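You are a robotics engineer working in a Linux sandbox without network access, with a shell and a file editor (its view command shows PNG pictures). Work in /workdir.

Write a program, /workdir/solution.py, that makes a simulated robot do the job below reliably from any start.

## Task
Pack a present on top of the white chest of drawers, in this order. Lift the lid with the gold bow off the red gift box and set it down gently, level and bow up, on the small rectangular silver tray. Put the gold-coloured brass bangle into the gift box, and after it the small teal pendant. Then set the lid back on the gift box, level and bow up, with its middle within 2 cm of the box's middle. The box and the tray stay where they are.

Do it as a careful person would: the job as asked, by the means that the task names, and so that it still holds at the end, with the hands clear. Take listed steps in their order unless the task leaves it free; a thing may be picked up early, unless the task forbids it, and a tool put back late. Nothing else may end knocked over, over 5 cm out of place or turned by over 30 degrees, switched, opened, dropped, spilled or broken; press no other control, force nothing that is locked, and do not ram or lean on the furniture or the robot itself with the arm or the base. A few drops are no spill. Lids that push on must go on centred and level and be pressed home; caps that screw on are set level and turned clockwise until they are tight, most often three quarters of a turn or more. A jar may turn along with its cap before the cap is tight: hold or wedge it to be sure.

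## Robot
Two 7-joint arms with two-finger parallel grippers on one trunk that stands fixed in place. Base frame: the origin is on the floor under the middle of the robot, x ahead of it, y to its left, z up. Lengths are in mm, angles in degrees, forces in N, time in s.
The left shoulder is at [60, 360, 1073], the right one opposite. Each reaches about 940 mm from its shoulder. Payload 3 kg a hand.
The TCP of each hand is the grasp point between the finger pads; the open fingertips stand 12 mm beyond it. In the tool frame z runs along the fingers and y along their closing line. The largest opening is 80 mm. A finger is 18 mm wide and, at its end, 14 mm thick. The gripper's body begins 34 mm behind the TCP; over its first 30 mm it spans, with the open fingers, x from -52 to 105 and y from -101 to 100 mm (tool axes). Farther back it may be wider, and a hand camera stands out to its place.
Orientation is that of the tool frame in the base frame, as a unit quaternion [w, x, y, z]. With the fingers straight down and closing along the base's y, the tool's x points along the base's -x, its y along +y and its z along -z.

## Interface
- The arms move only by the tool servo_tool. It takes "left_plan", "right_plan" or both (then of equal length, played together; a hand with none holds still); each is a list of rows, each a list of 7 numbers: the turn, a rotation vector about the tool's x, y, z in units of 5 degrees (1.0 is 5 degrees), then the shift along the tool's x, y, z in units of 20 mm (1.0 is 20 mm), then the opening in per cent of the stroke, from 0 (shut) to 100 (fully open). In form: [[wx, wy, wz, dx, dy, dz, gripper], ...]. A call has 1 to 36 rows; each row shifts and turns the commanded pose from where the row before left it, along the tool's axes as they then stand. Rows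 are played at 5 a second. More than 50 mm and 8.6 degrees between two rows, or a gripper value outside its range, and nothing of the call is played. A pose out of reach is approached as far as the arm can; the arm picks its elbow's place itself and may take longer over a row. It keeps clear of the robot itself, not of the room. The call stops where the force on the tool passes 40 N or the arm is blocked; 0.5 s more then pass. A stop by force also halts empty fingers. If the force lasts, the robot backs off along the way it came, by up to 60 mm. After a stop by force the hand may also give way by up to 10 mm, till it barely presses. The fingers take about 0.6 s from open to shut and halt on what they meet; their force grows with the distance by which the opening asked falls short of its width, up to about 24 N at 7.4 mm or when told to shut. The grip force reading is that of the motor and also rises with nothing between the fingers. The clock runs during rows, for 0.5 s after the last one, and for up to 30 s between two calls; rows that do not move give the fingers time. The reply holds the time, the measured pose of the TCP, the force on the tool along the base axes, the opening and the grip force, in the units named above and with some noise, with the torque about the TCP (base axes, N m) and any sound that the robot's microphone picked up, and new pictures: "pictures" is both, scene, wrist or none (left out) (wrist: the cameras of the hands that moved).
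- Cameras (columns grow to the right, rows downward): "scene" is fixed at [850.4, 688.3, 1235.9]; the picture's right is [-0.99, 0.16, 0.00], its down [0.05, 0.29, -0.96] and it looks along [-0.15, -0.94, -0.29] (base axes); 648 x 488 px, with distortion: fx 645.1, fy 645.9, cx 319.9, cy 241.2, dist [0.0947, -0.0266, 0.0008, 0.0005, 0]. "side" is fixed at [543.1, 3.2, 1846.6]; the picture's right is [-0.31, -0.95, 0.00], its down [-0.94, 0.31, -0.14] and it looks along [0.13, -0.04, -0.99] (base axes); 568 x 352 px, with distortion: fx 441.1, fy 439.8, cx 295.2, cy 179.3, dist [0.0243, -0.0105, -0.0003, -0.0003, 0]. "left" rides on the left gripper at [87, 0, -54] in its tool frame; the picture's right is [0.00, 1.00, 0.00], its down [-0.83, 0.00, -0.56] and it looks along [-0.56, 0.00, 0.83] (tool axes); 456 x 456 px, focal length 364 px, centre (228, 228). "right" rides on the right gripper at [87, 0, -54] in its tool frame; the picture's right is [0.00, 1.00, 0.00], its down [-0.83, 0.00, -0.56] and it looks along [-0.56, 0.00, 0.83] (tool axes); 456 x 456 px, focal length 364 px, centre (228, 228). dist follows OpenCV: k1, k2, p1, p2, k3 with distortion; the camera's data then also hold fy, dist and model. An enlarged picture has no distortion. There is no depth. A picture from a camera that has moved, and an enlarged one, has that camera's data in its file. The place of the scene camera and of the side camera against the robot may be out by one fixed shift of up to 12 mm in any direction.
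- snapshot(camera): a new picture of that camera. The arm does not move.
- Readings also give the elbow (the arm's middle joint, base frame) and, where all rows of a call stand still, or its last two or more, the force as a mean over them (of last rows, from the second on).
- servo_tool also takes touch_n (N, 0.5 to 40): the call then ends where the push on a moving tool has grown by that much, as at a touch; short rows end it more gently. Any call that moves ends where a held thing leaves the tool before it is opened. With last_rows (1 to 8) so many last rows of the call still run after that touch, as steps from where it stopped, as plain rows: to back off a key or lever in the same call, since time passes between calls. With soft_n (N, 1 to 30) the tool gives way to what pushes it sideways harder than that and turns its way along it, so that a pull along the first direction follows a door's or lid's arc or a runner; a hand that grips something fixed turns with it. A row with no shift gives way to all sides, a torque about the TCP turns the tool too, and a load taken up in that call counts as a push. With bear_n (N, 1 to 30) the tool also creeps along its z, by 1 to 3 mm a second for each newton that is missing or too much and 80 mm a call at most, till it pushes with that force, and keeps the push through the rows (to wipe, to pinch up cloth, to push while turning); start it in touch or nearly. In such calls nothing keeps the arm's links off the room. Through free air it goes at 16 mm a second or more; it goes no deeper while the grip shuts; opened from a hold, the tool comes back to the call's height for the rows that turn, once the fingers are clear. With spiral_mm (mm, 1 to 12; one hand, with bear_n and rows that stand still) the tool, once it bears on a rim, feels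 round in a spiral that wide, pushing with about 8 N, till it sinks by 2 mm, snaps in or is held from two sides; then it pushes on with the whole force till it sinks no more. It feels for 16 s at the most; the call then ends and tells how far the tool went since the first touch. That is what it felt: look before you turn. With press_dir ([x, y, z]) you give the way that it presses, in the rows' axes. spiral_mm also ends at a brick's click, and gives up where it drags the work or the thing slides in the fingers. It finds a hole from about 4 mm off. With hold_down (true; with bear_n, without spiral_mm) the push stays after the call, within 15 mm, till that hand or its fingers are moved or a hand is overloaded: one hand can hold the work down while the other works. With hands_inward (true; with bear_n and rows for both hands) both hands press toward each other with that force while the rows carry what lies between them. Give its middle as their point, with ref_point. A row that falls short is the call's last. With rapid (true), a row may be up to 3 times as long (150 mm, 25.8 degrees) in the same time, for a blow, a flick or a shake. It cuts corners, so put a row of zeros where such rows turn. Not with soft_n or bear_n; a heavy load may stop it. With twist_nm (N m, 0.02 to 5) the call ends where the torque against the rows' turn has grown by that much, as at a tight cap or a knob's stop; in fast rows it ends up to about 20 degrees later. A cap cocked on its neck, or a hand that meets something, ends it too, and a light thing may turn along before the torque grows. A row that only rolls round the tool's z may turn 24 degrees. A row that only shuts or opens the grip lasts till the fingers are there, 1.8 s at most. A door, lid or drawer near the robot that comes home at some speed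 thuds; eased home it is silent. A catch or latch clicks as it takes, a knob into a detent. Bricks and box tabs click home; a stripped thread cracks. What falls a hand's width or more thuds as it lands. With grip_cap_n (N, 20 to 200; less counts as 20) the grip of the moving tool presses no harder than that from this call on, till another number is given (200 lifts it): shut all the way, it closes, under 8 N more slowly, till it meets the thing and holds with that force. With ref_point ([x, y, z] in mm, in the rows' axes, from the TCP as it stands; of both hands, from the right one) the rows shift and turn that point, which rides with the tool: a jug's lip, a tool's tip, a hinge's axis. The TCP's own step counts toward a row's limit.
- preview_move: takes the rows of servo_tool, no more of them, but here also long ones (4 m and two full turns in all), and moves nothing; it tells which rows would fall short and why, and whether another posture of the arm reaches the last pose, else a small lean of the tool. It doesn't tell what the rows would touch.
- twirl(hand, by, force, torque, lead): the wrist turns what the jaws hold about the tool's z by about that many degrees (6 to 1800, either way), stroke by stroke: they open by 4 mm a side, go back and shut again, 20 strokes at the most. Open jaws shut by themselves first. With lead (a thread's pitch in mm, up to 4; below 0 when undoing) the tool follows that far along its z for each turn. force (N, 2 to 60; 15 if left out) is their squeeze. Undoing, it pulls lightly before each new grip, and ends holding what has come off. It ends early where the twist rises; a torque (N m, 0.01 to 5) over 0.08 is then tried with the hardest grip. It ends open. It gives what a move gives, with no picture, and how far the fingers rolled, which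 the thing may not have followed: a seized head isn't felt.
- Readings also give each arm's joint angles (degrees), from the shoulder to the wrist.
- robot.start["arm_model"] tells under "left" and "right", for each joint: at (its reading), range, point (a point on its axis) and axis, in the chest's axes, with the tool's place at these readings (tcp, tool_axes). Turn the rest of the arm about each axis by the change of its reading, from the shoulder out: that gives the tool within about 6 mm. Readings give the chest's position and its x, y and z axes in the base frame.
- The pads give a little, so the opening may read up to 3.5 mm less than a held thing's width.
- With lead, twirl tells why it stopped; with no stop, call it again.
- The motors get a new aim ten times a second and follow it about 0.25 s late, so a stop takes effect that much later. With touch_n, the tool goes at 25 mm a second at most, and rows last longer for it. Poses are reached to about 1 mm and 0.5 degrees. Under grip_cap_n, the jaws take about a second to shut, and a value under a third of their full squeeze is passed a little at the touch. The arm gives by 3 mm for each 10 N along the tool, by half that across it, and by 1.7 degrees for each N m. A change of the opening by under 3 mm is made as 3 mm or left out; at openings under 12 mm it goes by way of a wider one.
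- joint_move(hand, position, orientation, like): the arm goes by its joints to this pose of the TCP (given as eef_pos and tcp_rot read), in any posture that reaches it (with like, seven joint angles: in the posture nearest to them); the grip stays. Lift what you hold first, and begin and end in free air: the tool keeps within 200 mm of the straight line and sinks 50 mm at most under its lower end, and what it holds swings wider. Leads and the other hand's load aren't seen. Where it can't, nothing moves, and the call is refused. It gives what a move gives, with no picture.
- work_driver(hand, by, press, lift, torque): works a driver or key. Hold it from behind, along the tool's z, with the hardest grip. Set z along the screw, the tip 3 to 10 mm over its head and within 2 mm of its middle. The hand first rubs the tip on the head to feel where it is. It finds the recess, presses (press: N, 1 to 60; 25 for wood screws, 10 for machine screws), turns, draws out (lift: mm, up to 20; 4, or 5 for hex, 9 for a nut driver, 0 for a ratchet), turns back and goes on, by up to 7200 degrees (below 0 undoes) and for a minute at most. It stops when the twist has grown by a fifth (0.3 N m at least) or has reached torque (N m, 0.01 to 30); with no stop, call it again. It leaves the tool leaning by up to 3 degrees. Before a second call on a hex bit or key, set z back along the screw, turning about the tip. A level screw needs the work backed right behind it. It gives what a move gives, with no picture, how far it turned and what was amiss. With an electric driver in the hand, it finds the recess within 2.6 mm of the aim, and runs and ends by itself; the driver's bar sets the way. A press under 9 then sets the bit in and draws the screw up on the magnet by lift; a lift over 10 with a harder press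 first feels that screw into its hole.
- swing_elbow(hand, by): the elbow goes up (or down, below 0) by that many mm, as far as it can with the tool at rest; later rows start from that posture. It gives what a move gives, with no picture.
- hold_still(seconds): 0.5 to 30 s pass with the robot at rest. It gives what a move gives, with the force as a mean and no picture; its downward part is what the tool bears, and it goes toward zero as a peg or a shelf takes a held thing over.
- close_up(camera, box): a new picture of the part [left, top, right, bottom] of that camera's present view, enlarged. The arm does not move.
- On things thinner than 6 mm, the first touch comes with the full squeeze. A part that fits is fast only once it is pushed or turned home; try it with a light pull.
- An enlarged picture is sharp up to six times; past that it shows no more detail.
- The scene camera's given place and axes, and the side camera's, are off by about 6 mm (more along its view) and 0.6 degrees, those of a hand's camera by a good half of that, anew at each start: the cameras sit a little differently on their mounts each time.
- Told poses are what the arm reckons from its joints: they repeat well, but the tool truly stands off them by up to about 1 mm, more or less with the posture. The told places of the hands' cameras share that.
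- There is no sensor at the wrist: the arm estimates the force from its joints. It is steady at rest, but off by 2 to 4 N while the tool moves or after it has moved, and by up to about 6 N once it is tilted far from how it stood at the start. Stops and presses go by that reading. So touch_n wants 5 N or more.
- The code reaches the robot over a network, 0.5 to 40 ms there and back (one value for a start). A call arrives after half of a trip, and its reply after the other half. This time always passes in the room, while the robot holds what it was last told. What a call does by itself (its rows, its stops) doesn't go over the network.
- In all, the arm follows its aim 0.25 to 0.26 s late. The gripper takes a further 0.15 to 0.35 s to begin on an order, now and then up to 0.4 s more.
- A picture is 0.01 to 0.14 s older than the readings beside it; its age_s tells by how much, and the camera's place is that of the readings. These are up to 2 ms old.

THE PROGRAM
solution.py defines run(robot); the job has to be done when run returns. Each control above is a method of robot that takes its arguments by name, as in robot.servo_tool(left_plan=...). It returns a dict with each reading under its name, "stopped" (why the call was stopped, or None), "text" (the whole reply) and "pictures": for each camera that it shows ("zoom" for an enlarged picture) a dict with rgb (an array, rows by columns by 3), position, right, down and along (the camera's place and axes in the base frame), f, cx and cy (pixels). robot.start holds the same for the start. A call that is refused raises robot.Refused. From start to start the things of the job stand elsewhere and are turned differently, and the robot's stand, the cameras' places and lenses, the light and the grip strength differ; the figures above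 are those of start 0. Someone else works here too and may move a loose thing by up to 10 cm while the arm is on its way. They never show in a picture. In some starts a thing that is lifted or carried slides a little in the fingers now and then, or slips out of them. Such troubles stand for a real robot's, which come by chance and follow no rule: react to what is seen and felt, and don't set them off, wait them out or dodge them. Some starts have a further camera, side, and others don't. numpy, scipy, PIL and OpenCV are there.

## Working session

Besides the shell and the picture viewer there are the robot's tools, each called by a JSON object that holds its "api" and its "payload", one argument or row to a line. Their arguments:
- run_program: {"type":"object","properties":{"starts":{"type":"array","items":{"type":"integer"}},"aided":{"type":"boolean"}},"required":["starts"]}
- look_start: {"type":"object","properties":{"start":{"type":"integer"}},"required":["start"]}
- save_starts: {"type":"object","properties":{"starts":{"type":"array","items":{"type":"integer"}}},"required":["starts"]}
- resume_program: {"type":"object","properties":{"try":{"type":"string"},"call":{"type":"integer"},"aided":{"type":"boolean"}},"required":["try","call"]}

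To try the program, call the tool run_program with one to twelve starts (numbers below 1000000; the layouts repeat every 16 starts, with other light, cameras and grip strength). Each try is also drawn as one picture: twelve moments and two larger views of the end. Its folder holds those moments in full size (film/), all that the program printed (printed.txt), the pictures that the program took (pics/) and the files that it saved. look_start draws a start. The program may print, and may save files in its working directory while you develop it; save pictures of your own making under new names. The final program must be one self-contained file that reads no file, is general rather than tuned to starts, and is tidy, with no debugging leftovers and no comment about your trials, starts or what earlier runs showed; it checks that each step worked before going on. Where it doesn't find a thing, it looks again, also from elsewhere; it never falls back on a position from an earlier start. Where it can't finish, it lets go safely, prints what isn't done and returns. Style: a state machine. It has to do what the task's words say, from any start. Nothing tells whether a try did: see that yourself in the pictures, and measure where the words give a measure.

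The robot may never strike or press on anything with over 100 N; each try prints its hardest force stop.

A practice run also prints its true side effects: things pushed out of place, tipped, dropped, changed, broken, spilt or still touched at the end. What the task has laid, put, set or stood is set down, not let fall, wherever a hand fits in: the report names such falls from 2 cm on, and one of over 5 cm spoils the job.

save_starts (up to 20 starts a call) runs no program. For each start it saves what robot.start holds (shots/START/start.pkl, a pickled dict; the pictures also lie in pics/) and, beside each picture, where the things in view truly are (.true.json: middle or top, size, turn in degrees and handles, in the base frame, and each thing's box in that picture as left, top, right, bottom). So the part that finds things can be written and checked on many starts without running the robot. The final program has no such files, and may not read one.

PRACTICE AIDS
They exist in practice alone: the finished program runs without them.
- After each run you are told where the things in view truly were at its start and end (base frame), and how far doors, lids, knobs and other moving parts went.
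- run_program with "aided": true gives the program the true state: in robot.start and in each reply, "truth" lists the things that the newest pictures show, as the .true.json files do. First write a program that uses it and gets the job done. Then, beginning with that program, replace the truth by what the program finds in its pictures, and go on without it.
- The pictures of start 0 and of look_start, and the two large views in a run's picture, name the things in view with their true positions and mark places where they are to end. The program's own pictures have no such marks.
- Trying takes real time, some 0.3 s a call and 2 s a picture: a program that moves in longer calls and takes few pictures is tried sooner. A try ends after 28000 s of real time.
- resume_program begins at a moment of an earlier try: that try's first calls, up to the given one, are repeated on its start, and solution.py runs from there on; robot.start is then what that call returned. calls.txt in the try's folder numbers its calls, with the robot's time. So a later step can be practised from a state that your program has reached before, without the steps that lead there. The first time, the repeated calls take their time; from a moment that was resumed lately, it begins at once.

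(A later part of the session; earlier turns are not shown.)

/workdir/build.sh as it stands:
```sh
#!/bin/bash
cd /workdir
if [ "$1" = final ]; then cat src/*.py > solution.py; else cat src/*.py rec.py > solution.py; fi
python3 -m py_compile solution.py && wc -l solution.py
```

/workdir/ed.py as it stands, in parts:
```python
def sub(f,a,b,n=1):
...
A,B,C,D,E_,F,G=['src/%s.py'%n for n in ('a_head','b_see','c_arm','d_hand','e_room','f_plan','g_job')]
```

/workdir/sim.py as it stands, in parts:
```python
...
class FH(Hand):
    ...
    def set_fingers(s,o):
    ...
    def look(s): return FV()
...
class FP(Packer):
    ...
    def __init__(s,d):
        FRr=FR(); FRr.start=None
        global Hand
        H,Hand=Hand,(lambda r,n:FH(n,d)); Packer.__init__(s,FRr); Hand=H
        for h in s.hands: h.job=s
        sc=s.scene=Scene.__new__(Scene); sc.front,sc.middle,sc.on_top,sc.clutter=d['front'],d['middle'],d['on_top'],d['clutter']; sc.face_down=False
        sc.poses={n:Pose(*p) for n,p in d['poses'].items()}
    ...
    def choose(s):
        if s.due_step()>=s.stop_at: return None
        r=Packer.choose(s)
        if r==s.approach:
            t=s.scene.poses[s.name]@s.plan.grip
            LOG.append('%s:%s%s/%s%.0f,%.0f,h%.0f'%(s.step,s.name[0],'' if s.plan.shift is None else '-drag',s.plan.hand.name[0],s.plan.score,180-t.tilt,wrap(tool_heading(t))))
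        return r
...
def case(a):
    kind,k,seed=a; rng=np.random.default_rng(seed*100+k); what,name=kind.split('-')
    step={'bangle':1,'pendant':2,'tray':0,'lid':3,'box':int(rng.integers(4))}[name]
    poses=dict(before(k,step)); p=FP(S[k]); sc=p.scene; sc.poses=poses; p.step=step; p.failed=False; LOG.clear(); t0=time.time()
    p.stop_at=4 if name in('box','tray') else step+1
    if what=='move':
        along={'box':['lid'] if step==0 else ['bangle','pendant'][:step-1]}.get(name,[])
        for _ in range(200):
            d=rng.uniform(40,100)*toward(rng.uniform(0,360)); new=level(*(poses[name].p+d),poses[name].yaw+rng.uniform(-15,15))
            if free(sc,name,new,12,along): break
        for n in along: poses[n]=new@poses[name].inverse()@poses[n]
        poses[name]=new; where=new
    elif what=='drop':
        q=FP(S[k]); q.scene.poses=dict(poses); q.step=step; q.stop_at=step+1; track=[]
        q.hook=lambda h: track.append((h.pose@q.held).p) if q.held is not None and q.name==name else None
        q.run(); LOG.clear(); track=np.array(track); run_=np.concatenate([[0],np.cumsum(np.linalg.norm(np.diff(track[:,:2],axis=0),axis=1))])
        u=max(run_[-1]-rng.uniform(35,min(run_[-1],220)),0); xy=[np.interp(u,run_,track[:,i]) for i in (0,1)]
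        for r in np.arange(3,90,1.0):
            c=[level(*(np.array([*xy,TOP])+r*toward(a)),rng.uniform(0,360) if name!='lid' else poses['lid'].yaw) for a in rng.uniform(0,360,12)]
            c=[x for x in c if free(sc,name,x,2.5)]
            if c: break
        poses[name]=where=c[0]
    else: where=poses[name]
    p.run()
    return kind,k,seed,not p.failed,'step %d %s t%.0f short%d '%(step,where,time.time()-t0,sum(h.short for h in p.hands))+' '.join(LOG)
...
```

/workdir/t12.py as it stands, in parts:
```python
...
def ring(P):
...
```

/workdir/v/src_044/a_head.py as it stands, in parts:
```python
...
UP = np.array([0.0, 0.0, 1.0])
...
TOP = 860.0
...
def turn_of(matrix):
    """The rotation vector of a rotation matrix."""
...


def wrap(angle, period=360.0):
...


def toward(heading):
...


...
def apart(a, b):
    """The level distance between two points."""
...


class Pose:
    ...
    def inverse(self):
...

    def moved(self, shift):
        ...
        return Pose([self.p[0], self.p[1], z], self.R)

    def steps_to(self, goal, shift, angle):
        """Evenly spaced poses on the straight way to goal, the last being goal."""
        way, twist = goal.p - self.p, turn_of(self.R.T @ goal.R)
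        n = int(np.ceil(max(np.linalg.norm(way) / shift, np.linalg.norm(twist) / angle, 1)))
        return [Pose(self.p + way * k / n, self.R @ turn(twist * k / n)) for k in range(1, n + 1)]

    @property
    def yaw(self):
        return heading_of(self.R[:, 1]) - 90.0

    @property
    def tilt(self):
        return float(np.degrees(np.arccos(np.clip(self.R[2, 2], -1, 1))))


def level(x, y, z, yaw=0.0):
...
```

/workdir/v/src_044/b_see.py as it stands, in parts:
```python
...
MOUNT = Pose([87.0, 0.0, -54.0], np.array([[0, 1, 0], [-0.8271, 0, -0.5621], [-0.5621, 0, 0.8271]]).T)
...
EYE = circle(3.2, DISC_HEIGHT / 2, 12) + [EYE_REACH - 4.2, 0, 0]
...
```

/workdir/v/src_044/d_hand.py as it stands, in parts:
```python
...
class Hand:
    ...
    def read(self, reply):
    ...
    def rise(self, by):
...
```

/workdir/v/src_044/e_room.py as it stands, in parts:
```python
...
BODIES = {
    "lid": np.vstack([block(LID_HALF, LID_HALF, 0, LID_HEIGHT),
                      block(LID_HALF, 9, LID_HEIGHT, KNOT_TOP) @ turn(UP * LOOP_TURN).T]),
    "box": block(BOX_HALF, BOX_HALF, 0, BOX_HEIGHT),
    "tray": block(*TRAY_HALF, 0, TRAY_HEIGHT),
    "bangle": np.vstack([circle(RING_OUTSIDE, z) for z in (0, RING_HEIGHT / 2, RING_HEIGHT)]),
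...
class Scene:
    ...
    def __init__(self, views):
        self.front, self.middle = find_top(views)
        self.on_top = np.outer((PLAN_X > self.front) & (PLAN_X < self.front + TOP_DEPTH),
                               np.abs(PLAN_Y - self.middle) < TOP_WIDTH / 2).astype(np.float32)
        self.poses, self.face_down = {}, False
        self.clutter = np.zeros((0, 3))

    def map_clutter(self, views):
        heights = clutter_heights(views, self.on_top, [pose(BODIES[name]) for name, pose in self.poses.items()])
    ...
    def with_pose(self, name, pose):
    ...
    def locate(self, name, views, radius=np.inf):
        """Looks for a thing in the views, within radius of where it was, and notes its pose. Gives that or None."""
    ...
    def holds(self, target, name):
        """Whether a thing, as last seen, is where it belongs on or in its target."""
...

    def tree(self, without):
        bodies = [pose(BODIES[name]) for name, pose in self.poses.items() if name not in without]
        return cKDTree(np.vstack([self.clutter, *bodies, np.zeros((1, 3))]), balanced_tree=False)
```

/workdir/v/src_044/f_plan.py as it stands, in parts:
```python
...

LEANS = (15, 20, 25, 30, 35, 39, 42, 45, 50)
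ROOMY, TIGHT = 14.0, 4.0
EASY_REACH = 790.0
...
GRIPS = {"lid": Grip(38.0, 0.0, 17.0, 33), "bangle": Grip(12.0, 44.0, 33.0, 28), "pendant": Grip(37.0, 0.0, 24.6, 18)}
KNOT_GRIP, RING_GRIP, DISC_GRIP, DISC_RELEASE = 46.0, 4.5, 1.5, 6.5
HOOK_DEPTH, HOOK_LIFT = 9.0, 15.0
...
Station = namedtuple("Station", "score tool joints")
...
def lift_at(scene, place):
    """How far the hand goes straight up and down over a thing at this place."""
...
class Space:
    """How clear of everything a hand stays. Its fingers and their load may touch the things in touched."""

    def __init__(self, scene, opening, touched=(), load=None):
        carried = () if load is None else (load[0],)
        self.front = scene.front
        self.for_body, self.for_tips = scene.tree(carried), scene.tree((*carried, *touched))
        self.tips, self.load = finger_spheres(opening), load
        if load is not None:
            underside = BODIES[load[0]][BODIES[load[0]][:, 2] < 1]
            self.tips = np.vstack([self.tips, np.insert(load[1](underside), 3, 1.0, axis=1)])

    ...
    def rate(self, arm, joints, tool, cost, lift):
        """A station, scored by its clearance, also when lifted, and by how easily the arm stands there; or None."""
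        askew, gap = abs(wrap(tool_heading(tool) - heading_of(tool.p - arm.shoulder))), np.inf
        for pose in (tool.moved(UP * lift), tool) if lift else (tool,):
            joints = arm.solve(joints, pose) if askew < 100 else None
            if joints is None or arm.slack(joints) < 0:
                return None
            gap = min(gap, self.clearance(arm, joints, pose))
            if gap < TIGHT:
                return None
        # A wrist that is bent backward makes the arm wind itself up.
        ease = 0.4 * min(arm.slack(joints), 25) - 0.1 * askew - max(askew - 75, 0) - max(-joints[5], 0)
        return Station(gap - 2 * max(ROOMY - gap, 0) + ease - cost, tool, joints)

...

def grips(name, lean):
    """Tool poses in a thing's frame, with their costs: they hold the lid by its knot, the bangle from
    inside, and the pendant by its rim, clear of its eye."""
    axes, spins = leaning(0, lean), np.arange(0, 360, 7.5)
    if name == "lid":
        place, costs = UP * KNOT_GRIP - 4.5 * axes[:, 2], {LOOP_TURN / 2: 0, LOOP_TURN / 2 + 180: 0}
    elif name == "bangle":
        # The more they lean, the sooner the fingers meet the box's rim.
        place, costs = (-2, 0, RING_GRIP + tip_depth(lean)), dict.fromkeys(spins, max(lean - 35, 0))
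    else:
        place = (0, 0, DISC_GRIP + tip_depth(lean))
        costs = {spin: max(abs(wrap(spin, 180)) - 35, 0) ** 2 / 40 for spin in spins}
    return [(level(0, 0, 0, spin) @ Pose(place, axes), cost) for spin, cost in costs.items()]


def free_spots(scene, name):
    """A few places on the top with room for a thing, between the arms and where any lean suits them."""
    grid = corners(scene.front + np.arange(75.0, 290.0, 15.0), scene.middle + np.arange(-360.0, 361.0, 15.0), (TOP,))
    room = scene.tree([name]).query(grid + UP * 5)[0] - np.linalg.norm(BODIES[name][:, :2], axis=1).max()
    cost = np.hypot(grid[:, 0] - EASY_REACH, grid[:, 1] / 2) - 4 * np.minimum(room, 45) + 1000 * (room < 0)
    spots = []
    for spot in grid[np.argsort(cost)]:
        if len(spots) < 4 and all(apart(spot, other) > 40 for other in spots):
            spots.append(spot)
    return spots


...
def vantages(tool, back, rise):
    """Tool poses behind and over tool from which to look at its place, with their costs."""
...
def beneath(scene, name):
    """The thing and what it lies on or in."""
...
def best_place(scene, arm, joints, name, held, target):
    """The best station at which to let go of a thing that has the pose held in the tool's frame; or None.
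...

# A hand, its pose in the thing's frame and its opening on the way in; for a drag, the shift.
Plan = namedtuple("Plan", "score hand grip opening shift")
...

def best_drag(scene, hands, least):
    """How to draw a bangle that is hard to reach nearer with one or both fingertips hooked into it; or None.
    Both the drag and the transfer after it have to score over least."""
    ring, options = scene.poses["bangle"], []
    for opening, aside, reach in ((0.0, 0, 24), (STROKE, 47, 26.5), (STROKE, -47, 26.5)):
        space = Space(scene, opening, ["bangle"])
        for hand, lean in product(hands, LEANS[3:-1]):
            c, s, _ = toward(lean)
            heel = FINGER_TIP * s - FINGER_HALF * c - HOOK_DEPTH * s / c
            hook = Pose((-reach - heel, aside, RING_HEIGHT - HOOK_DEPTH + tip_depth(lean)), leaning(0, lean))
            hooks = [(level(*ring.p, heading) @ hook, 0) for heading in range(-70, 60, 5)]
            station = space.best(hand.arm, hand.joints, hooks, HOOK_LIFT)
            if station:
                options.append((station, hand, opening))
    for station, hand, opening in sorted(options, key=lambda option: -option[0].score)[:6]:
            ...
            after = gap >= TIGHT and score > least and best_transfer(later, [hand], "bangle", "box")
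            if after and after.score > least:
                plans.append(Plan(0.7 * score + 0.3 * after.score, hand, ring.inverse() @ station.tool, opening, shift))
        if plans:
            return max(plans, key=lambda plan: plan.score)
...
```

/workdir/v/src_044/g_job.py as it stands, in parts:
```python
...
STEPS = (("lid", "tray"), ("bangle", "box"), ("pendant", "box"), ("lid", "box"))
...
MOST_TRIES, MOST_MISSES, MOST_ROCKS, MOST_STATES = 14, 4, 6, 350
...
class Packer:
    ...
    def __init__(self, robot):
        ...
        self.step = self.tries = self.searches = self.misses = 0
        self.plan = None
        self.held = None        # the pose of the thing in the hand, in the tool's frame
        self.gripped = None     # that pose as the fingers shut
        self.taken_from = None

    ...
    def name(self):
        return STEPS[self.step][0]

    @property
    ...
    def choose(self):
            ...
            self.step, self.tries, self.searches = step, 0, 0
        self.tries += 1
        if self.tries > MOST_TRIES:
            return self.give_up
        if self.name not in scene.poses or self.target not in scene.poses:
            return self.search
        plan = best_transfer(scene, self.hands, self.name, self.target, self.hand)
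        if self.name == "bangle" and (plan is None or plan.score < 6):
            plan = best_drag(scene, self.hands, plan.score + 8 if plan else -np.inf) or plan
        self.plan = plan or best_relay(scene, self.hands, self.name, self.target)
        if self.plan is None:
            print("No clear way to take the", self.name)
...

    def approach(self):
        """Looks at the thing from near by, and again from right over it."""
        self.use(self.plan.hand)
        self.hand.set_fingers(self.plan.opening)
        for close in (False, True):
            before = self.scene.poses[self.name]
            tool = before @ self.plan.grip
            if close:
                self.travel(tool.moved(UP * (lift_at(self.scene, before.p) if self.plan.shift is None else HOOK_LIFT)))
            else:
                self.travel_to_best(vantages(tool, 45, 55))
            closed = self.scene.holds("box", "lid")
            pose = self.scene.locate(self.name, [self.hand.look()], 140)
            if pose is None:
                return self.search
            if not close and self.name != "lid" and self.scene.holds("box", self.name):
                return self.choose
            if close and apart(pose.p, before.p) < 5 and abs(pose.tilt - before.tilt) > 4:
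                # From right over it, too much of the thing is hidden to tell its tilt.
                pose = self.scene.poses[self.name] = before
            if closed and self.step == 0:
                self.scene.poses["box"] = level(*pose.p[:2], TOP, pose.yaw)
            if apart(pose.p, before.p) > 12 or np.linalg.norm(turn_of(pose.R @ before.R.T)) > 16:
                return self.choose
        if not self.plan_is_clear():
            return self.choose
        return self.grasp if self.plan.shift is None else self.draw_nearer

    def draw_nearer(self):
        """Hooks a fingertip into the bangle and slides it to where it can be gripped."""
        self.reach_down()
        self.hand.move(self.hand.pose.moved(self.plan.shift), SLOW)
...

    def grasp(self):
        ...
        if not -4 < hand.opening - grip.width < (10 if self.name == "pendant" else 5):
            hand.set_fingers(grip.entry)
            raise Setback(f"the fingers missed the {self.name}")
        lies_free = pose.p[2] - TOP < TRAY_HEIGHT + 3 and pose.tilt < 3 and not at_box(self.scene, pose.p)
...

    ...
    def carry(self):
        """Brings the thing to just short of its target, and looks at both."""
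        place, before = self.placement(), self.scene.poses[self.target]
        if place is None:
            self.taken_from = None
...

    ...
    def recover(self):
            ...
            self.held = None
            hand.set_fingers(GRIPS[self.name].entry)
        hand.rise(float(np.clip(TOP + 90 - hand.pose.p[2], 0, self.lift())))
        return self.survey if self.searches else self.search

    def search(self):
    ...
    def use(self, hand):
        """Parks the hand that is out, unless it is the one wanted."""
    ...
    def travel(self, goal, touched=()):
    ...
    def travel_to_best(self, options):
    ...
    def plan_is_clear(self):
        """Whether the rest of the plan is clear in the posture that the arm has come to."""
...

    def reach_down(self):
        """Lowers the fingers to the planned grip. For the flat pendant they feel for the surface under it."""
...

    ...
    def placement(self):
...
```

```bash
cd /workdir && cat ed.py && python3 - <<'EOF'
from ed import *
# ---- room
sub(E_,'''        self.clutter = np.zeros((0, 3))
''','''        self.clutter = np.zeros((0, 3))
        self.failed = []    # tool poses at which a grip was tried in vain
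''')
sub(E_,'''    def tree(self, without):
        bodies = [pose(BODIES[name]) for name, pose in self.poses.items() if name not in without]
        return cKDTree(np.vstack([self.clutter, *bodies, np.zeros((1, 3))]), balanced_tree=False)
''','''    def is_screened(self, name, eye):
        """Whether other things stand between a good part of a thing and the eye."""
        rim = self.poses[name](BODIES[name][BODIES[name][:, 2] > BODIES[name][:, 2].max() - 1])
        rays = rim + np.linspace(0.04, 0.6, 30)[:, None, None] * (eye - rim)
        return np.mean(self.tree([name]).query(rays, distance_upper_bound=4)[0].min(0) < 3) > 0.15

    def tree(self, without, floor=-np.inf):
        """The points of all that stands on the top, but for the things in without and what is under floor."""
        bodies = [pose(BODIES[name]) for name, pose in self.poses.items() if name not in without]
        points = np.vstack([self.clutter, *bodies])
        return cKDTree(np.vstack([points[points[:, 2] > floor], np.zeros(3)]), balanced_tree=False)
''')
# ---- planning
sub(F,'''LEANS = (15, 20, 25, 30, 35, 39, 42, 45, 50)
''','''LEANS, STEEP_LEANS = (15, 20, 25, 30, 35, 39, 42, 45, 50), (0, 5, 10)
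''')
sub(F,'''KNOT_GRIP, RING_GRIP,''','''DISC_ENTRIES = (32.0, 47.0)     # for a pendant in a cramped place, and for one whose eye is in the way
KNOT_GRIP, RING_GRIP,''')
sub(F,'''Its fingers and their load may touch the things in touched."""
''','''Its fingers and their load may touch the things in touched,
    and what those lie on."""
''')
sub(F,'''        self.front = scene.front
        self.for_body, self.for_tips = scene.tree(carried), scene.tree((*carried, *touched))
''','''        floor = min((pose.p[2] + 3 for name, pose in scene.poses.items() if name in touched), default=TOP - 1)
        self.front, self.failed = scene.front, scene.failed
        self.for_body, self.for_tips = scene.tree(carried), scene.tree((*carried, *touched), floor)
''')
sub(F,'''        return Station(gap - 2''','''        cost += 10 * sum(tool.is_near(other, 20, 12) for other in self.failed)
        return Station(gap - 2''')
sub(A,'''    @property
    def yaw(self):''','''    def is_near(self, other, shift, angle):
        return np.linalg.norm(self.p - other.p) < shift and np.linalg.norm(turn_of(self.R.T @ other.R)) < angle

    @property
    def yaw(self):''')
sub(F,'''def grips(name, lean):''','''def grips(name, lean, opening):''')
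sub(F,'''        costs = {spin: max(abs(wrap(spin, 180)) - 35, 0) ** 2 / 40 for spin in spins}
''','''        costs = {spin: min(max(abs(wrap(spin, 180)) - 35, 0) ** 2 / 40, 25) for spin in spins
                 if np.abs(EYE @ toward(spin + 90)).max() < opening / 2}
''')
sub(F,'''    """A few places on the top with room for a thing, between the arms and where any lean suits them."""
''','''    """A few places on the top with room for a thing, between the arms and where any lean suits them.
    The lid may have to stay there, so it keeps away from where the hands have work."""
''')
sub(F,'''    spots = []
''','''    for other in {"box", "bangle", "pendant"} & set(scene.poses) if name == "lid" else ():
        cost += 3 * np.maximum(190 - np.linalg.norm(grid - scene.poses[other].p, axis=1), 0)
    spots = []
''')
s=open(F).read()
i=s.index('# A hand, its pose in the thing'); j=s.index('def best_drag(')
s=s[:i]+'''# What is moved and where to; the hand, its pose in the thing's frame and its opening on the way in; a drag's shift.
Plan = namedtuple("Plan", "score name target hand grip opening shift")


def score_of(plan):
    return plan.score if plan else -np.inf


def best_transfer(scene, hands, name, target, busy=None):
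    """The hand and grip that best take a thing from where it lies to its target, or None.
    To get it out of a cramped place onto the top, more grips will do."""
    pose, usual, options = scene.poses[name], GRIPS[name], []
    leans = LEANS + STEEP_LEANS * (target == "top")
    for opening in (usual.entry,) + DISC_ENTRIES * (target == "top" and name == "pendant"):
        space = Space(scene, opening, beneath(scene, name))
        for hand, lean in product(hands, leans):
            pick = space.best(hand.arm, hand.joints, [(pose @ grip, cost) for grip, cost in grips(name, lean, opening)],
                              lift_at(scene, pose.p))
            if pick:
                cost = 0.3 * abs(lean - usual.lean) + 0.5 * max(LEANS[0] - lean, 0) + 5 * (opening != usual.entry)
                options.append((pick, hand, opening, 4 * (hand is busy) - cost))
    best = None
    for pick, hand, opening, bonus in sorted(options, key=lambda option: -option[0].score - option[3]):
        if score_of(best) >= pick.score + bonus:
            break
        grip = pose.inverse() @ pick.tool
        place = best_place(scene, hand.arm, pick.joints, name, grip.inverse(), target)
        if score_of(place) + bonus > score_of(best):
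            best = Plan(min(pick.score, place.score) + bonus, name, target, hand, grip, opening, None)
    return best


def on_free_spot(scene, name):
    return scene.with_pose(name, level(*free_spots(scene, name)[0]))


def best_relay(scene, hands, name, target, least):
    """How to move a thing to a free spot from which one grip takes it to its target; or None.
    That second move has to score over least."""
    after = best_transfer(on_free_spot(scene, name), hands, name, target)
    return best_transfer(scene, hands, name, "top") if score_of(after) > least else None


'''+s[j:]
s=s.replace('''            if after and after.score > least:
                plans.append(Plan(0.7 * score + 0.3 * after.score, hand, ring.inverse() @ station.tool, opening, shift))
''','''            if score_of(after) > least:
                plans.append(Plan(0.7 * score + 0.3 * after.score, "bangle", "top", hand, ring.inverse() @ station.tool,
                                  opening, shift))
''')
s+='''

def best_plan(scene, hands, name, target, busy=None):
    """The best way to get on with a thing: straight to its target, else by drawing it nearer, else by way of
    a free spot. Or None."""
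    plan = best_transfer(scene, hands, name, target, busy)
    if name == "bangle" and score_of(plan) < 6:
        plan = best_drag(scene, hands, score_of(plan) + 8) or plan
    if score_of(plan) < -5:
        relay = best_relay(scene, hands, name, target, score_of(plan) + 15)
        plan = relay if score_of(relay) > score_of(plan) + 10 else plan
    return plan


def best_clearing(scene, hands, name, target):
    """How to take the lid aside if it is what bars the way to a thing; or None."""
    if name == "lid" or "lid" not in scene.poses or not best_plan(on_free_spot(scene, "lid"), hands, name, target):
        return None
    return best_transfer(scene, hands, "lid", "top")
'''
open(F,'w').write(s)
# ---- job
sub(G,'''        return STEPS[self.step][0]
''','''        return self.plan.name if self.plan else STEPS[self.step][0]
''')
sub(G,'''        self.tries += 1
        if self.tries > MOST_TRIES:
''','''        self.plan = None
        self.tries += 1
        if self.tries > MOST_TRIES:
''')
sub(G,'''        plan = best_transfer(scene, self.hands, self.name, self.target, self.hand)
        if self.name == "bangle" and (plan is None or plan.score < 6):
            plan = best_drag(scene, self.hands, plan.score + 8 if plan else -np.inf) or plan
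        self.plan = plan or best_relay(scene, self.hands, self.name, self.target)
''','''        self.plan = (best_plan(scene, self.hands, self.name, self.target, self.hand)
                     or best_clearing(scene, self.hands, self.name, self.target))
''')
s=open(G).read()
i=s.index('    def approach(self):'); j=s.index('    def draw_nearer(self):')
s=s[:i]+'''    def approach(self):
        """Looks at the thing from near by, and again from right over it."""
        scene, hand = self.scene, self.plan.hand
        self.use(hand)
        hand.set_fingers(self.plan.opening)
        for close in (False, True):
            before, closed = scene.poses[self.name], scene.holds("box", "lid")
            tool = before @ self.plan.grip
            over = tool.moved(UP * (lift_at(scene, before.p) if self.plan.shift is None else HOOK_LIFT))
            self.travel_to_best([(over, 50)] + ([] if close else vantages(tool, 45, 55)))
            screened = scene.is_screened(self.name, hand.pose(MOUNT.p))
            pose = None if close and screened else scene.locate(self.name, [hand.look()], 140)
            if pose is None and screened:
                continue
            if pose is None:
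                return self.search
            if not close and self.name != "lid" and scene.holds("box", self.name):
                return self.choose
            if close and apart(pose.p, before.p) < 5 and abs(pose.tilt - before.tilt) > 4:
                # From right over it, too much of the thing is hidden to tell its tilt.
                pose = scene.poses[self.name] = before
            if closed and self.step == 0:
                scene.poses["box"] = level(*pose.p[:2], TOP, pose.yaw)
            if apart(pose.p, before.p) > 12 or np.linalg.norm(turn_of(pose.R @ before.R.T)) > 16:
                return self.choose
        if not self.plan_is_clear():
            self.shun_grip()
            return self.choose
        return self.grasp if self.plan.shift is None else self.draw_nearer

'''+s[j:]
s=s.replace('''            self.travel_to_best([(over, 50)] + ([] if close else vantages(tool, 45, 55)))
''','''            vantage = None if close else self.space().best(hand.arm, hand.joints, vantages(tool, 45, 55))
            self.travel(vantage.tool if vantage else over)
''')
open(G,'w').write(s)
sub(G,'''            hand.set_fingers(grip.entry)
            raise''','''            hand.set_fingers(self.plan.opening)
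            raise''')
sub(G,'''        place, before = self.placement(), self.scene.poses[self.target]
''','''        place, before = None if self.plan.target == "top" else self.placement(), self.scene.poses[self.target]
''')
sub(G,'''            hand.set_fingers(GRIPS[self.name].entry)
        hand.rise(float(np.clip(TOP + 90''','''            hand.set_fingers(GRIPS[self.name].entry)
        else:
            self.shun_grip()
        hand.rise(float(np.clip(TOP + 90''')
sub(G,'''    def reach_down(self):''','''    def shun_grip(self):
        if self.plan and self.name in self.scene.poses:
            self.scene.failed.append(self.scene.poses[self.name] @ self.plan.grip)

    def reach_down(self):''')
EOF
python3 - <<'EOF'
s=open('/workdir/sim.py').read()
s=s.replace("sc.face_down=False","sc.face_down=False; sc.failed=[]")
s=s.replace("'' if s.plan.shift is None else '-drag'","('' if getattr(s.plan,'target','')!='top' else '-top%.0f'%s.plan.opening) if s.plan.shift is None else '-drag'")
s=s.replace("    else: where=poses[name]\n","    elif what=='at': poses[name]=where=level(*seed)\n    else: where=poses[name]\n").replace("rng=np.random.default_rng(seed*100+k)","rng=np.random.default_rng(seed*100+k if isinstance(seed,int) else 0)")
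open('/workdir/sim.py','w').write(s)
EOF
./build.sh; L="$(grep ^FAIL v/sim0.txt | grep -o "('[a-z-]*', [0-9]*, [0-9]*)" | paste -sd,)"; time W=260 python3 sim.py list "[('at-bangle',14,(947,79,860,0)),('at-pendant',4,(746,-13,860,165)),('at-pendant',8,(847,-77,860,200)),$L]" -v
```

```text
def sub(f,a,b,n=1):
    s=open(f).read(); assert s.count(a)>=1,(f,a); assert n!=1 or s.count(a)==1,(f,a,s.count(a)); open(f,'w').write(s.replace(a,b))
A,B,C,D,E_,F,G=['src/%s.py'%n for n in ('a_head','b_see','c_arm','d_hand','e_room','f_plan','g_job')]
1927 solution.py
OK   ('at-bangle', 14, (947, 79, 860, 0)) step 1 [947, 79, 860] 0 t27 short0 1:l-top38/r-2,45,h-20 survey 1:b-drag/l14,35,h10 1:b/l27,25,h-30
OK   ('at-pendant', 4, (746, -13, 860, 165)) step 2 [746, -13, 860] 165 t40 short0 2:l-top38/r27,15,h-30 survey 2:p/r-13,42,h0
OK   ('at-pendant', 8, (847, -77, 860, 200)) step 2 [847, -77, 860] -160 t16 short0 2:p-top37/r-1,20,h5 survey 2:p/r14,35,h10
OK   ('drop-pendant', 0, 1) step 2 [821, -144, 860] -144 t13 short0 2:p/r-48,15,h-84
FAIL ('move-pendant', 0, 2) step 2 [988, -263, 860] -169 t13 short0 [NW pendant]
FAIL ('move-bangle', 1, 1) step 1 [1004, -325, 860] 3 t21 short0 [NW bangle]
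OK   ('drop-pendant', 3, 0) step 2 [744, -57, 860] -94 t16 short0 2:p-top47/r-48,0,h-12 survey 2:p/r15,30,h0
OK   ('drop-pendant', 3, 1) step 2 [745, -51, 860] 111 t16 short0 2:p-top47/r-31,0,h-16 survey 2:p/r29,15,h10
FAIL ('drop-pendant', 4, 0) step 2 [733, 70, 860] 117 t23 short0 [NW pendant]
OK   ('drop-pendant', 4, 1) step 2 [714, 73, 860] 79 t13 short0 2:p-top37/l-42,0,h71 survey 2:p/l21,15,h-8
OK   ('drop-pendant', 4, 2) step 2 [702, 88, 860] 73 t14 short0 2:p-top37/l-0,0,h50 survey 2:p/l16,15,h42
FAIL ('move-pendant', 5, 1) step 2 [815, -59, 860] -76 t19 short0 [NW pendant]
OK   ('drop-pendant', 7, 0) step 2 [660, -173, 860] -178 t15 short0 2:p-top37/l12,30,h32 survey 2:p/r28,20,h28
OK   ('drop-pendant', 9, 0) step 2 [693, 54, 860] -78 t13 short0 2:p-top47/l-17,15,h-18 survey 2:p/r17,15,h-50
OK   ('drop-pendant', 9, 3) step 2 [694, 45, 860] 146 t14 short0 2:p-top37/l-7,10,h-4 survey 2:p/l22,15,h-30
FAIL ('drop-pendant', 12, 3) step 2 [797, -80, 860] -69 t19 short0 [NW pendant]
FAIL ('move-pendant', 12, 0) step 2 [950, -114, 860] 130 t10 short0 [NW pendant]
FAIL ('move-pendant', 12, 1) step 2 [970, -261, 860] 110 t11 short0 [NW pendant]
OK   ('drop-pendant', 13, 1) step 2 [734, -3, 860] -99 t36 short0 2:l-top38/r30,20,h34 survey 2:p-top47/l-13,15,h-1 survey 2:p/l27,25,h42
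OK   ('move-pendant', 15, 3) step 2 [593, -23, 860] 111 t11 short0 2:p-top37/l2,20,h58 survey 2:p/r25,25,h-10
FAIL ('move-bangle', 15, 2) step 1 [998, -333, 860] 11 t15 short0 [NW bangle]
{('at-bangle', True): 1, ('at-pendant', True): 2, ('drop-pendant', True): 9, ('move-pendant', False): 4, ('move-bangle', False): 2, ('drop-pendant', False): 2, ('move-pendant', True): 1}
real	3m8.389s
user	6m11.814s
sys	0m0.937s
```

```bash
cd /workdir && ls && wc -l src/*.py && cp -r src v/src_045wip && cat src/a_head.py src/e_room.py
```

```text
__pycache__
an.py
bias.py
build.sh
dev.py
dry.py
dump.py
e1.py
e2.py
e3.py
e4.py
e5.py
e6.py
ed.py
ev.py
grid.py
lib0.py
lidtab.py
mkbox.py
mkscenes.py
mont.py
pf.py
pic.py
pics
probe1.py
probe2.py
probe3.py
probe4.py
probe5.py
rec.py
rec_free.py
rec_jam.py
rec_jam2.py
rec_nest.py
rec_spot.py
rec_stop.py
replay.py
runs
shots
sim.py
solution.py
src
st.sh
start0
t1.py
t10.py
t11.py
t12.py
t13.py
t14.py
t15.py
t16.py
t17.py
t18.py
t19.py
t2.py
t20.py
t21.py
t22.py
t23.py
t24.py
t25.py
t26.py
t27.py
t28.py
t29.py
t3.py
t30.py
t31.py
t32.py
t33.py
t34.py
t35.py
t36.py
t37.py
t4.py
t5.py
t6.py
t7.py
t8.py
t9.py
tall.py
tb.py
tb2.py
tr.sh
v
  126 src/a_head.py
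  478 src/b_see.py
  108 src/c_arm.py
   78 src/d_hand.py
  181 src/e_room.py
  319 src/f_plan.py
  501 src/g_job.py
 1791 total
"""Pack a present: lid onto the tray, bangle and pendant into the gift box, lid back on.

Lengths are in mm and angles in degrees, in the base frame unless noted. The hands work with
their cameras on the far side, leaning forward: that reaches under the wall cabinet and lets
the cameras look straight down.
"""
from collections import namedtuple
from copy import copy
from itertools import product

import cv2
import numpy as np
from scipy import ndimage
from scipy.spatial import cKDTree
from scipy.spatial.transform import Rotation

HANDS = ("left", "right")
SIDE = {"left": 1.0, "right": -1.0}
UP = np.array([0.0, 0.0, 1.0])

# The furniture.
TOP = 860.0
TOP_DEPTH, TOP_WIDTH = 470.0, 930.0
CABINET_BEHIND_FRONT = 306.0
CABINET_UNDERSIDE = TOP + 245.0

# The things. Each has its origin in the middle of its underside.
LID_HALF, LID_HEIGHT, LID_ROUND, LID_BEVEL = 44.5, 29.0, 6.0, 2.5
KNOT_TOP, LOOP_TURN, RIBBON_HALF = 52.0, 7.0, 9.25
LID_SEAT = 6.0
BOX_HALF, BOX_INSIDE, BOX_HEIGHT, BOX_FLOOR = 40.2, 38.7, 32.0, 4.0
TRAY_HALF, TRAY_HEIGHT = (65.0, 45.0), 9.0
RING_OUTSIDE, RING_INSIDE, RING_HEIGHT = 33.6, 31.8, 16.0
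DISC_RADIUS, DISC_HEIGHT, FACE_RADIUS, EYE_REACH = 13.0, 5.5, 11.5, 21.0

# The gripper, in its own frame.
STROKE = 80.0
FINGER_HALF, FINGER_TIP, FINGER_THICK = 10.1, 12.0, 14.0
PAD_THICK, PAD_BACK = 9.0, -3.1
PAD_PROFILE = ((10.1, PAD_BACK), (-10.1, PAD_BACK), (10.1, 9.8), (7.9, FINGER_TIP))


# ---------------------------------------------------------------- poses

def turn(vector):
    """The rotation matrix of a rotation vector."""
    return cv2.Rodrigues(np.radians(np.asarray(vector, float)))[0]


def turn_of(matrix):
    """The rotation vector of a rotation matrix."""
    return Rotation.from_matrix(matrix).as_rotvec(degrees=True)


def wrap(angle, period=360.0):
    return (angle + period / 2) % period - period / 2


def toward(heading):
    return np.array([np.cos(np.radians(heading)), np.sin(np.radians(heading)), 0.0])


def heading_of(vector):
    return float(np.degrees(np.arctan2(vector[1], vector[0])))


def apart(a, b):
    """The level distance between two points."""
    return float(np.hypot(a[0] - b[0], a[1] - b[1]))


class Pose:
    """A place p and axes R (as columns)."""

    def __init__(self, p, R=np.eye(3)):
        self.p, self.R = np.asarray(p, float), R

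    def __matmul__(self, other):
        return Pose(self(other.p), self.R @ other.R)

    def __call__(self, points):
        return np.asarray(points) @ self.R.T + self.p

    def inverse(self):
        return Pose(-self.R.T @ self.p, self.R.T)

    def moved(self, shift):
        return Pose(self.p + shift, self.R)

    def at_height(self, z):
        return Pose([self.p[0], self.p[1], z], self.R)

    def steps_to(self, goal, shift, angle):
        """Evenly spaced poses on the straight way to goal, the last being goal."""
        way, twist = goal.p - self.p, turn_of(self.R.T @ goal.R)
        n = int(np.ceil(max(np.linalg.norm(way) / shift, np.linalg.norm(twist) / angle, 1)))
        return [Pose(self.p + way * k / n, self.R @ turn(twist * k / n)) for k in range(1, n + 1)]

    def is_near(self, other, shift, angle):
        return np.linalg.norm(self.p - other.p) < shift and np.linalg.norm(turn_of(self.R.T @ other.R)) < angle

    @property
    def yaw(self):
        return heading_of(self.R[:, 1]) - 90.0

    @property
    def tilt(self):
        return float(np.degrees(np.arccos(np.clip(self.R[2, 2], -1, 1))))


def level(x, y, z, yaw=0.0):
    return Pose([x, y, z], turn(UP * yaw))


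def leaning(heading, lean):
    """Tool axes with the fingers leaning toward heading and the camera on the far side."""
    return turn(UP * heading) @ turn([0, -lean, 0]) @ np.diag([1.0, -1.0, -1.0])


def corners(xs, ys, zs):
    return np.array(list(product(xs, ys, zs)), float)


def circle(radius, z, n=48):
    a = np.linspace(0, 2 * np.pi, n, endpoint=False)
    return np.stack([radius * np.cos(a), radius * np.sin(a), np.full(n, z)], 1)


# ---------------------------------------------------------------- the room

def find_top(views):
    """The x of the top's front edge and the y of its middle, from where its white ends."""
    total = sum(view.plan((view.light - view.mask["thing"]).clip(0, 1) * view.free, TOP) for view in views)
    seen = sum(view.plan(view.free, TOP) for view in views)
    white = np.ma.masked_where(seen < 0.5, total / np.maximum(seen, 0.5))
    ahead = (white[4:] - white[:-4])[:120, np.abs(PLAN_Y) < 320].filled(0).mean(1)
    row = 2 + int(np.argmax(ahead))
    across = (white[:, 4:] - white[:, :-4])[row + 4:row + 60].filled(0).mean(0)
    width = int(TOP_WIDTH / CELL)
    across = ndimage.uniform_filter1d(across, 5)
    column = 2 + int(np.argmax(across[:-width] - across[width:]))
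    return float(PLAN_X[row]), float(PLAN_Y[column] + TOP_WIDTH / 2)


def silhouettes(view, front, known):
    """The convex outlines of what stands in a view behind the front edge, but for the known bodies."""
    mask = ((view.mask["thing"] * view.free) > 0.5).astype(np.uint8)
    blank(mask, view.project(corners((front - 150, front), (-700, 700), (TOP,))), 4)
    for points in known:
        blank(mask, view.project(points), 5)
    filled = np.zeros_like(mask)
    for contour in cv2.findContours(mask, cv2.RETR_EXTERNAL, cv2.CHAIN_APPROX_SIMPLE)[0]:
        cv2.fillConvexPoly(filled, cv2.convexHull(contour), 1)
    return filled


def clutter_heights(views, allowed, known):
    """For each cell of the plan, how high something stands there, leaving out the known bodies.

    A column rises while no view sees the white top through it. A wide thing would so seem tall: it is
    cut off well over the height at which it makes up most of its outline in the views.
    """
    filled = [silhouettes(view, PLAN_X[allowed.any(1)][0], known) for view in views]
    free = [(view.free > 0.9).astype(np.uint8) for view in views]
    left = [mask & seen for mask, seen in zip(filled, free)]
    column, heights, rise = allowed > 0, np.zeros(allowed.shape), 4.0
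    levels, gains = np.arange(0.0, 200.0, rise), []
    for z in TOP + levels:
        seen = np.array([view.plan(mask, z) for view, mask in zip(views, free)])
        full = np.array([view.plan(mask, z) for view, mask in zip(views, filled)])
        column &= np.all(full >= seen, 0) & (np.any(seen, 0) | (z > TOP))
        solid = cv2.morphologyEx(column.astype(np.uint8), cv2.MORPH_OPEN, band(0, 8).astype(np.uint8))
        if z == TOP:
            labels, count = ndimage.label(solid)
        heights += rise * solid
        gain = sum(view.plan(mask, z) & solid for view, mask in zip(views, left))
        gains.append(ndimage.sum(gain, labels, np.arange(count + 1)))
        for view, mask in zip(views, left):
            mask &= 1 - cv2.warpPerspective(solid, view.plan_to_picture(z), mask.shape[::-1])
    explained = np.cumsum(gains[1:], 0)
    enough = levels[1 + np.argmax(explained >= 0.6 * explained[-1], 0)]
    wide = np.bincount(labels.ravel()) * CELL ** 2 > 4000
    return np.minimum(heights, np.where(wide, 2 * enough + 4, np.inf)[labels])


def block(half_x, half_y, low, high):
    """Points that fill a cuboid."""
    return corners(*(np.linspace(a, b, int((b - a) / 5) + 2)
                     for a, b in ((-half_x, half_x), (-half_y, half_y), (low, high))))


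BODIES = {
    "lid": np.vstack([block(LID_HALF, LID_HALF, 0, LID_HEIGHT),
                      block(LID_HALF, 9, LID_HEIGHT, KNOT_TOP) @ turn(UP * LOOP_TURN).T]),
    "box": block(BOX_HALF, BOX_HALF, 0, BOX_HEIGHT),
    "tray": block(*TRAY_HALF, 0, TRAY_HEIGHT),
    "bangle": np.vstack([circle(RING_OUTSIDE, z) for z in (0, RING_HEIGHT / 2, RING_HEIGHT)]),
    "pendant": np.vstack([circle(DISC_RADIUS, 0, 16), circle(DISC_RADIUS, DISC_HEIGHT, 16), EYE]),
}
SYMMETRY = {"lid": 90.0, "box": 90.0, "tray": 180.0, "bangle": 0.1, "pendant": 360.0}


class Scene:
    """What is known of the top: where it is, the poses of the things, and the clutter on it."""

    def __init__(self, views):
        self.front, self.middle = find_top(views)
        self.on_top = np.outer((PLAN_X > self.front) & (PLAN_X < self.front + TOP_DEPTH),
                               np.abs(PLAN_Y - self.middle) < TOP_WIDTH / 2).astype(np.float32)
        self.poses, self.face_down = {}, False
        self.clutter = np.zeros((0, 3))
        self.failed = []    # tool poses at which a grip was tried in vain

    def map_clutter(self, views):
        heights = clutter_heights(views, self.on_top, [pose(BODIES[name]) for name, pose in self.poses.items()])
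        rows, columns, levels = np.nonzero(heights[::2, ::2, None] >= np.arange(4.0, 204.0, 4.0))
        self.clutter = np.column_stack([PLAN_X[2 * rows], PLAN_Y[2 * columns], TOP + 4.0 * (levels + 1)])

    def note_obstacle(self, place):
        """Notes something that was felt under this place, as clutter that may be as big as the box."""
        self.clutter = np.vstack([self.clutter, block(55, 55, TOP, min(place[2], TOP + BOX_HEIGHT)) + [*place[:2], 0]])

    def with_pose(self, name, pose):
        other = copy(self)
        other.poses = {**self.poses, name: pose}
        return other

    def rest(self, name, place):
        """The height at which a thing lies level at a place."""
        def over(other, half):
            pose = self.poses.get(other)
            return other != name and pose is not None and np.all(np.abs(pose.inverse()(place)[:2]) < half)

        if name == "lid":
            return TOP + (LID_SEAT if over("box", 15) else TRAY_HEIGHT if over("tray", 30) else 0)
        if name == "box":
            return TOP
        if over("lid", LID_HALF):
            return self.poses["lid"].p[2] + LID_HEIGHT
        return TOP + (BOX_FLOOR if over("box", BOX_INSIDE) or over("tray", TRAY_HALF) else 0)

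    def locate(self, name, views, radius=np.inf):
        """Looks for a thing in the views, within radius of where it was, and notes its pose. Gives that or None."""
        old = self.poses.get(name)
        allowed = self.on_top
        if old is not None:
            allowed = allowed * (np.hypot(PLAN_X[:, None] - old.p[0], PLAN_Y - old.p[1]) < radius)
        if not allowed.any():
            return None
        if name == "tray":
            pose = find_tray(views, allowed)
        else:
            pose = find_thing(name, views, allowed, lambda place: self.rest(name, place), old)
        if name == "pendant":
            self.face_down = pose is None
        if name == "pendant" and self.face_down:
            if "lid" in self.poses:
                views = [view.without(self.poses["lid"](BODIES["lid"])) for view in views]
            pose = find_thing("pendant's back", views, allowed, lambda place: self.rest(name, place))
        if pose is not None:
            period, last = SYMMETRY[name], old.yaw if old else 0.0
            pose = pose @ level(0, 0, 0, period * round(wrap(last - pose.yaw) / period))
            pose = self.poses[name] = turned_to_fit(name, pose, views)
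        return pose

    def locate_box(self, views, radius=np.inf, inside=True):
        """Looks for the open box. What is packed in it moves along and, with inside, is looked for as well."""
        before = self.poses["box"]
        packed = [name for name in ("bangle", "pendant") if self.holds("box", name)]
        pose = self.locate("box", views, radius)
        for name in packed if pose else ():
            self.poses[name] = self.poses[name].moved(pose.p - before.p)
            if inside:
                self.locate(name, views, 25)
        return pose

    def holds(self, target, name):
        """Whether a thing, as last seen, is where it belongs on or in its target."""
        if name not in self.poses or target not in self.poses:
            return False
        pose, off = self.poses[name], apart(self.poses[name].p, self.poses[target].p)
        height = pose.p[2] - TOP
        if target == "tray":
            return off < 18 and pose.tilt < 7 and abs(height - TRAY_HEIGHT) < 6
        if name == "lid":
            return off < 10 and pose.tilt < 4 and height < LID_SEAT + 6
        if name == "bangle":
            return off < 12 and pose.tilt < 15 and height < BOX_FLOOR + 9
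        return off < BOX_INSIDE and height < BOX_HEIGHT - 8

    def is_hidden(self, name):
        """Whether a thing, as last seen, is packed in the box or is the tray with the lid over it."""
        if name == "tray" and "tray" in self.poses and "lid" in self.poses:
            return np.all(np.abs(self.poses["tray"].inverse()(self.poses["lid"].p)[:2]) < np.add(TRAY_HALF, LID_HALF))
        return name != "lid" and self.holds("box", name)

    def is_screened(self, name, eye):
        """Whether other things stand between a good part of a thing and the eye."""
        rim = self.poses[name](BODIES[name][BODIES[name][:, 2] > BODIES[name][:, 2].max() - 1])
        rays = rim + np.linspace(0.04, 0.6, 30)[:, None, None] * (eye - rim)
        return np.mean(self.tree([name]).query(rays, distance_upper_bound=4)[0].min(0) < 3) > 0.15

    def tree(self, without, floor=-np.inf):
        """The points of all that stands on the top, but for the things in without and what is under floor."""
        bodies = [pose(BODIES[name]) for name, pose in self.poses.items() if name not in without]
        points = np.vstack([self.clutter, *bodies])
        return cKDTree(np.vstack([points[points[:, 2] > floor], np.zeros(3)]), balanced_tree=False)
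```

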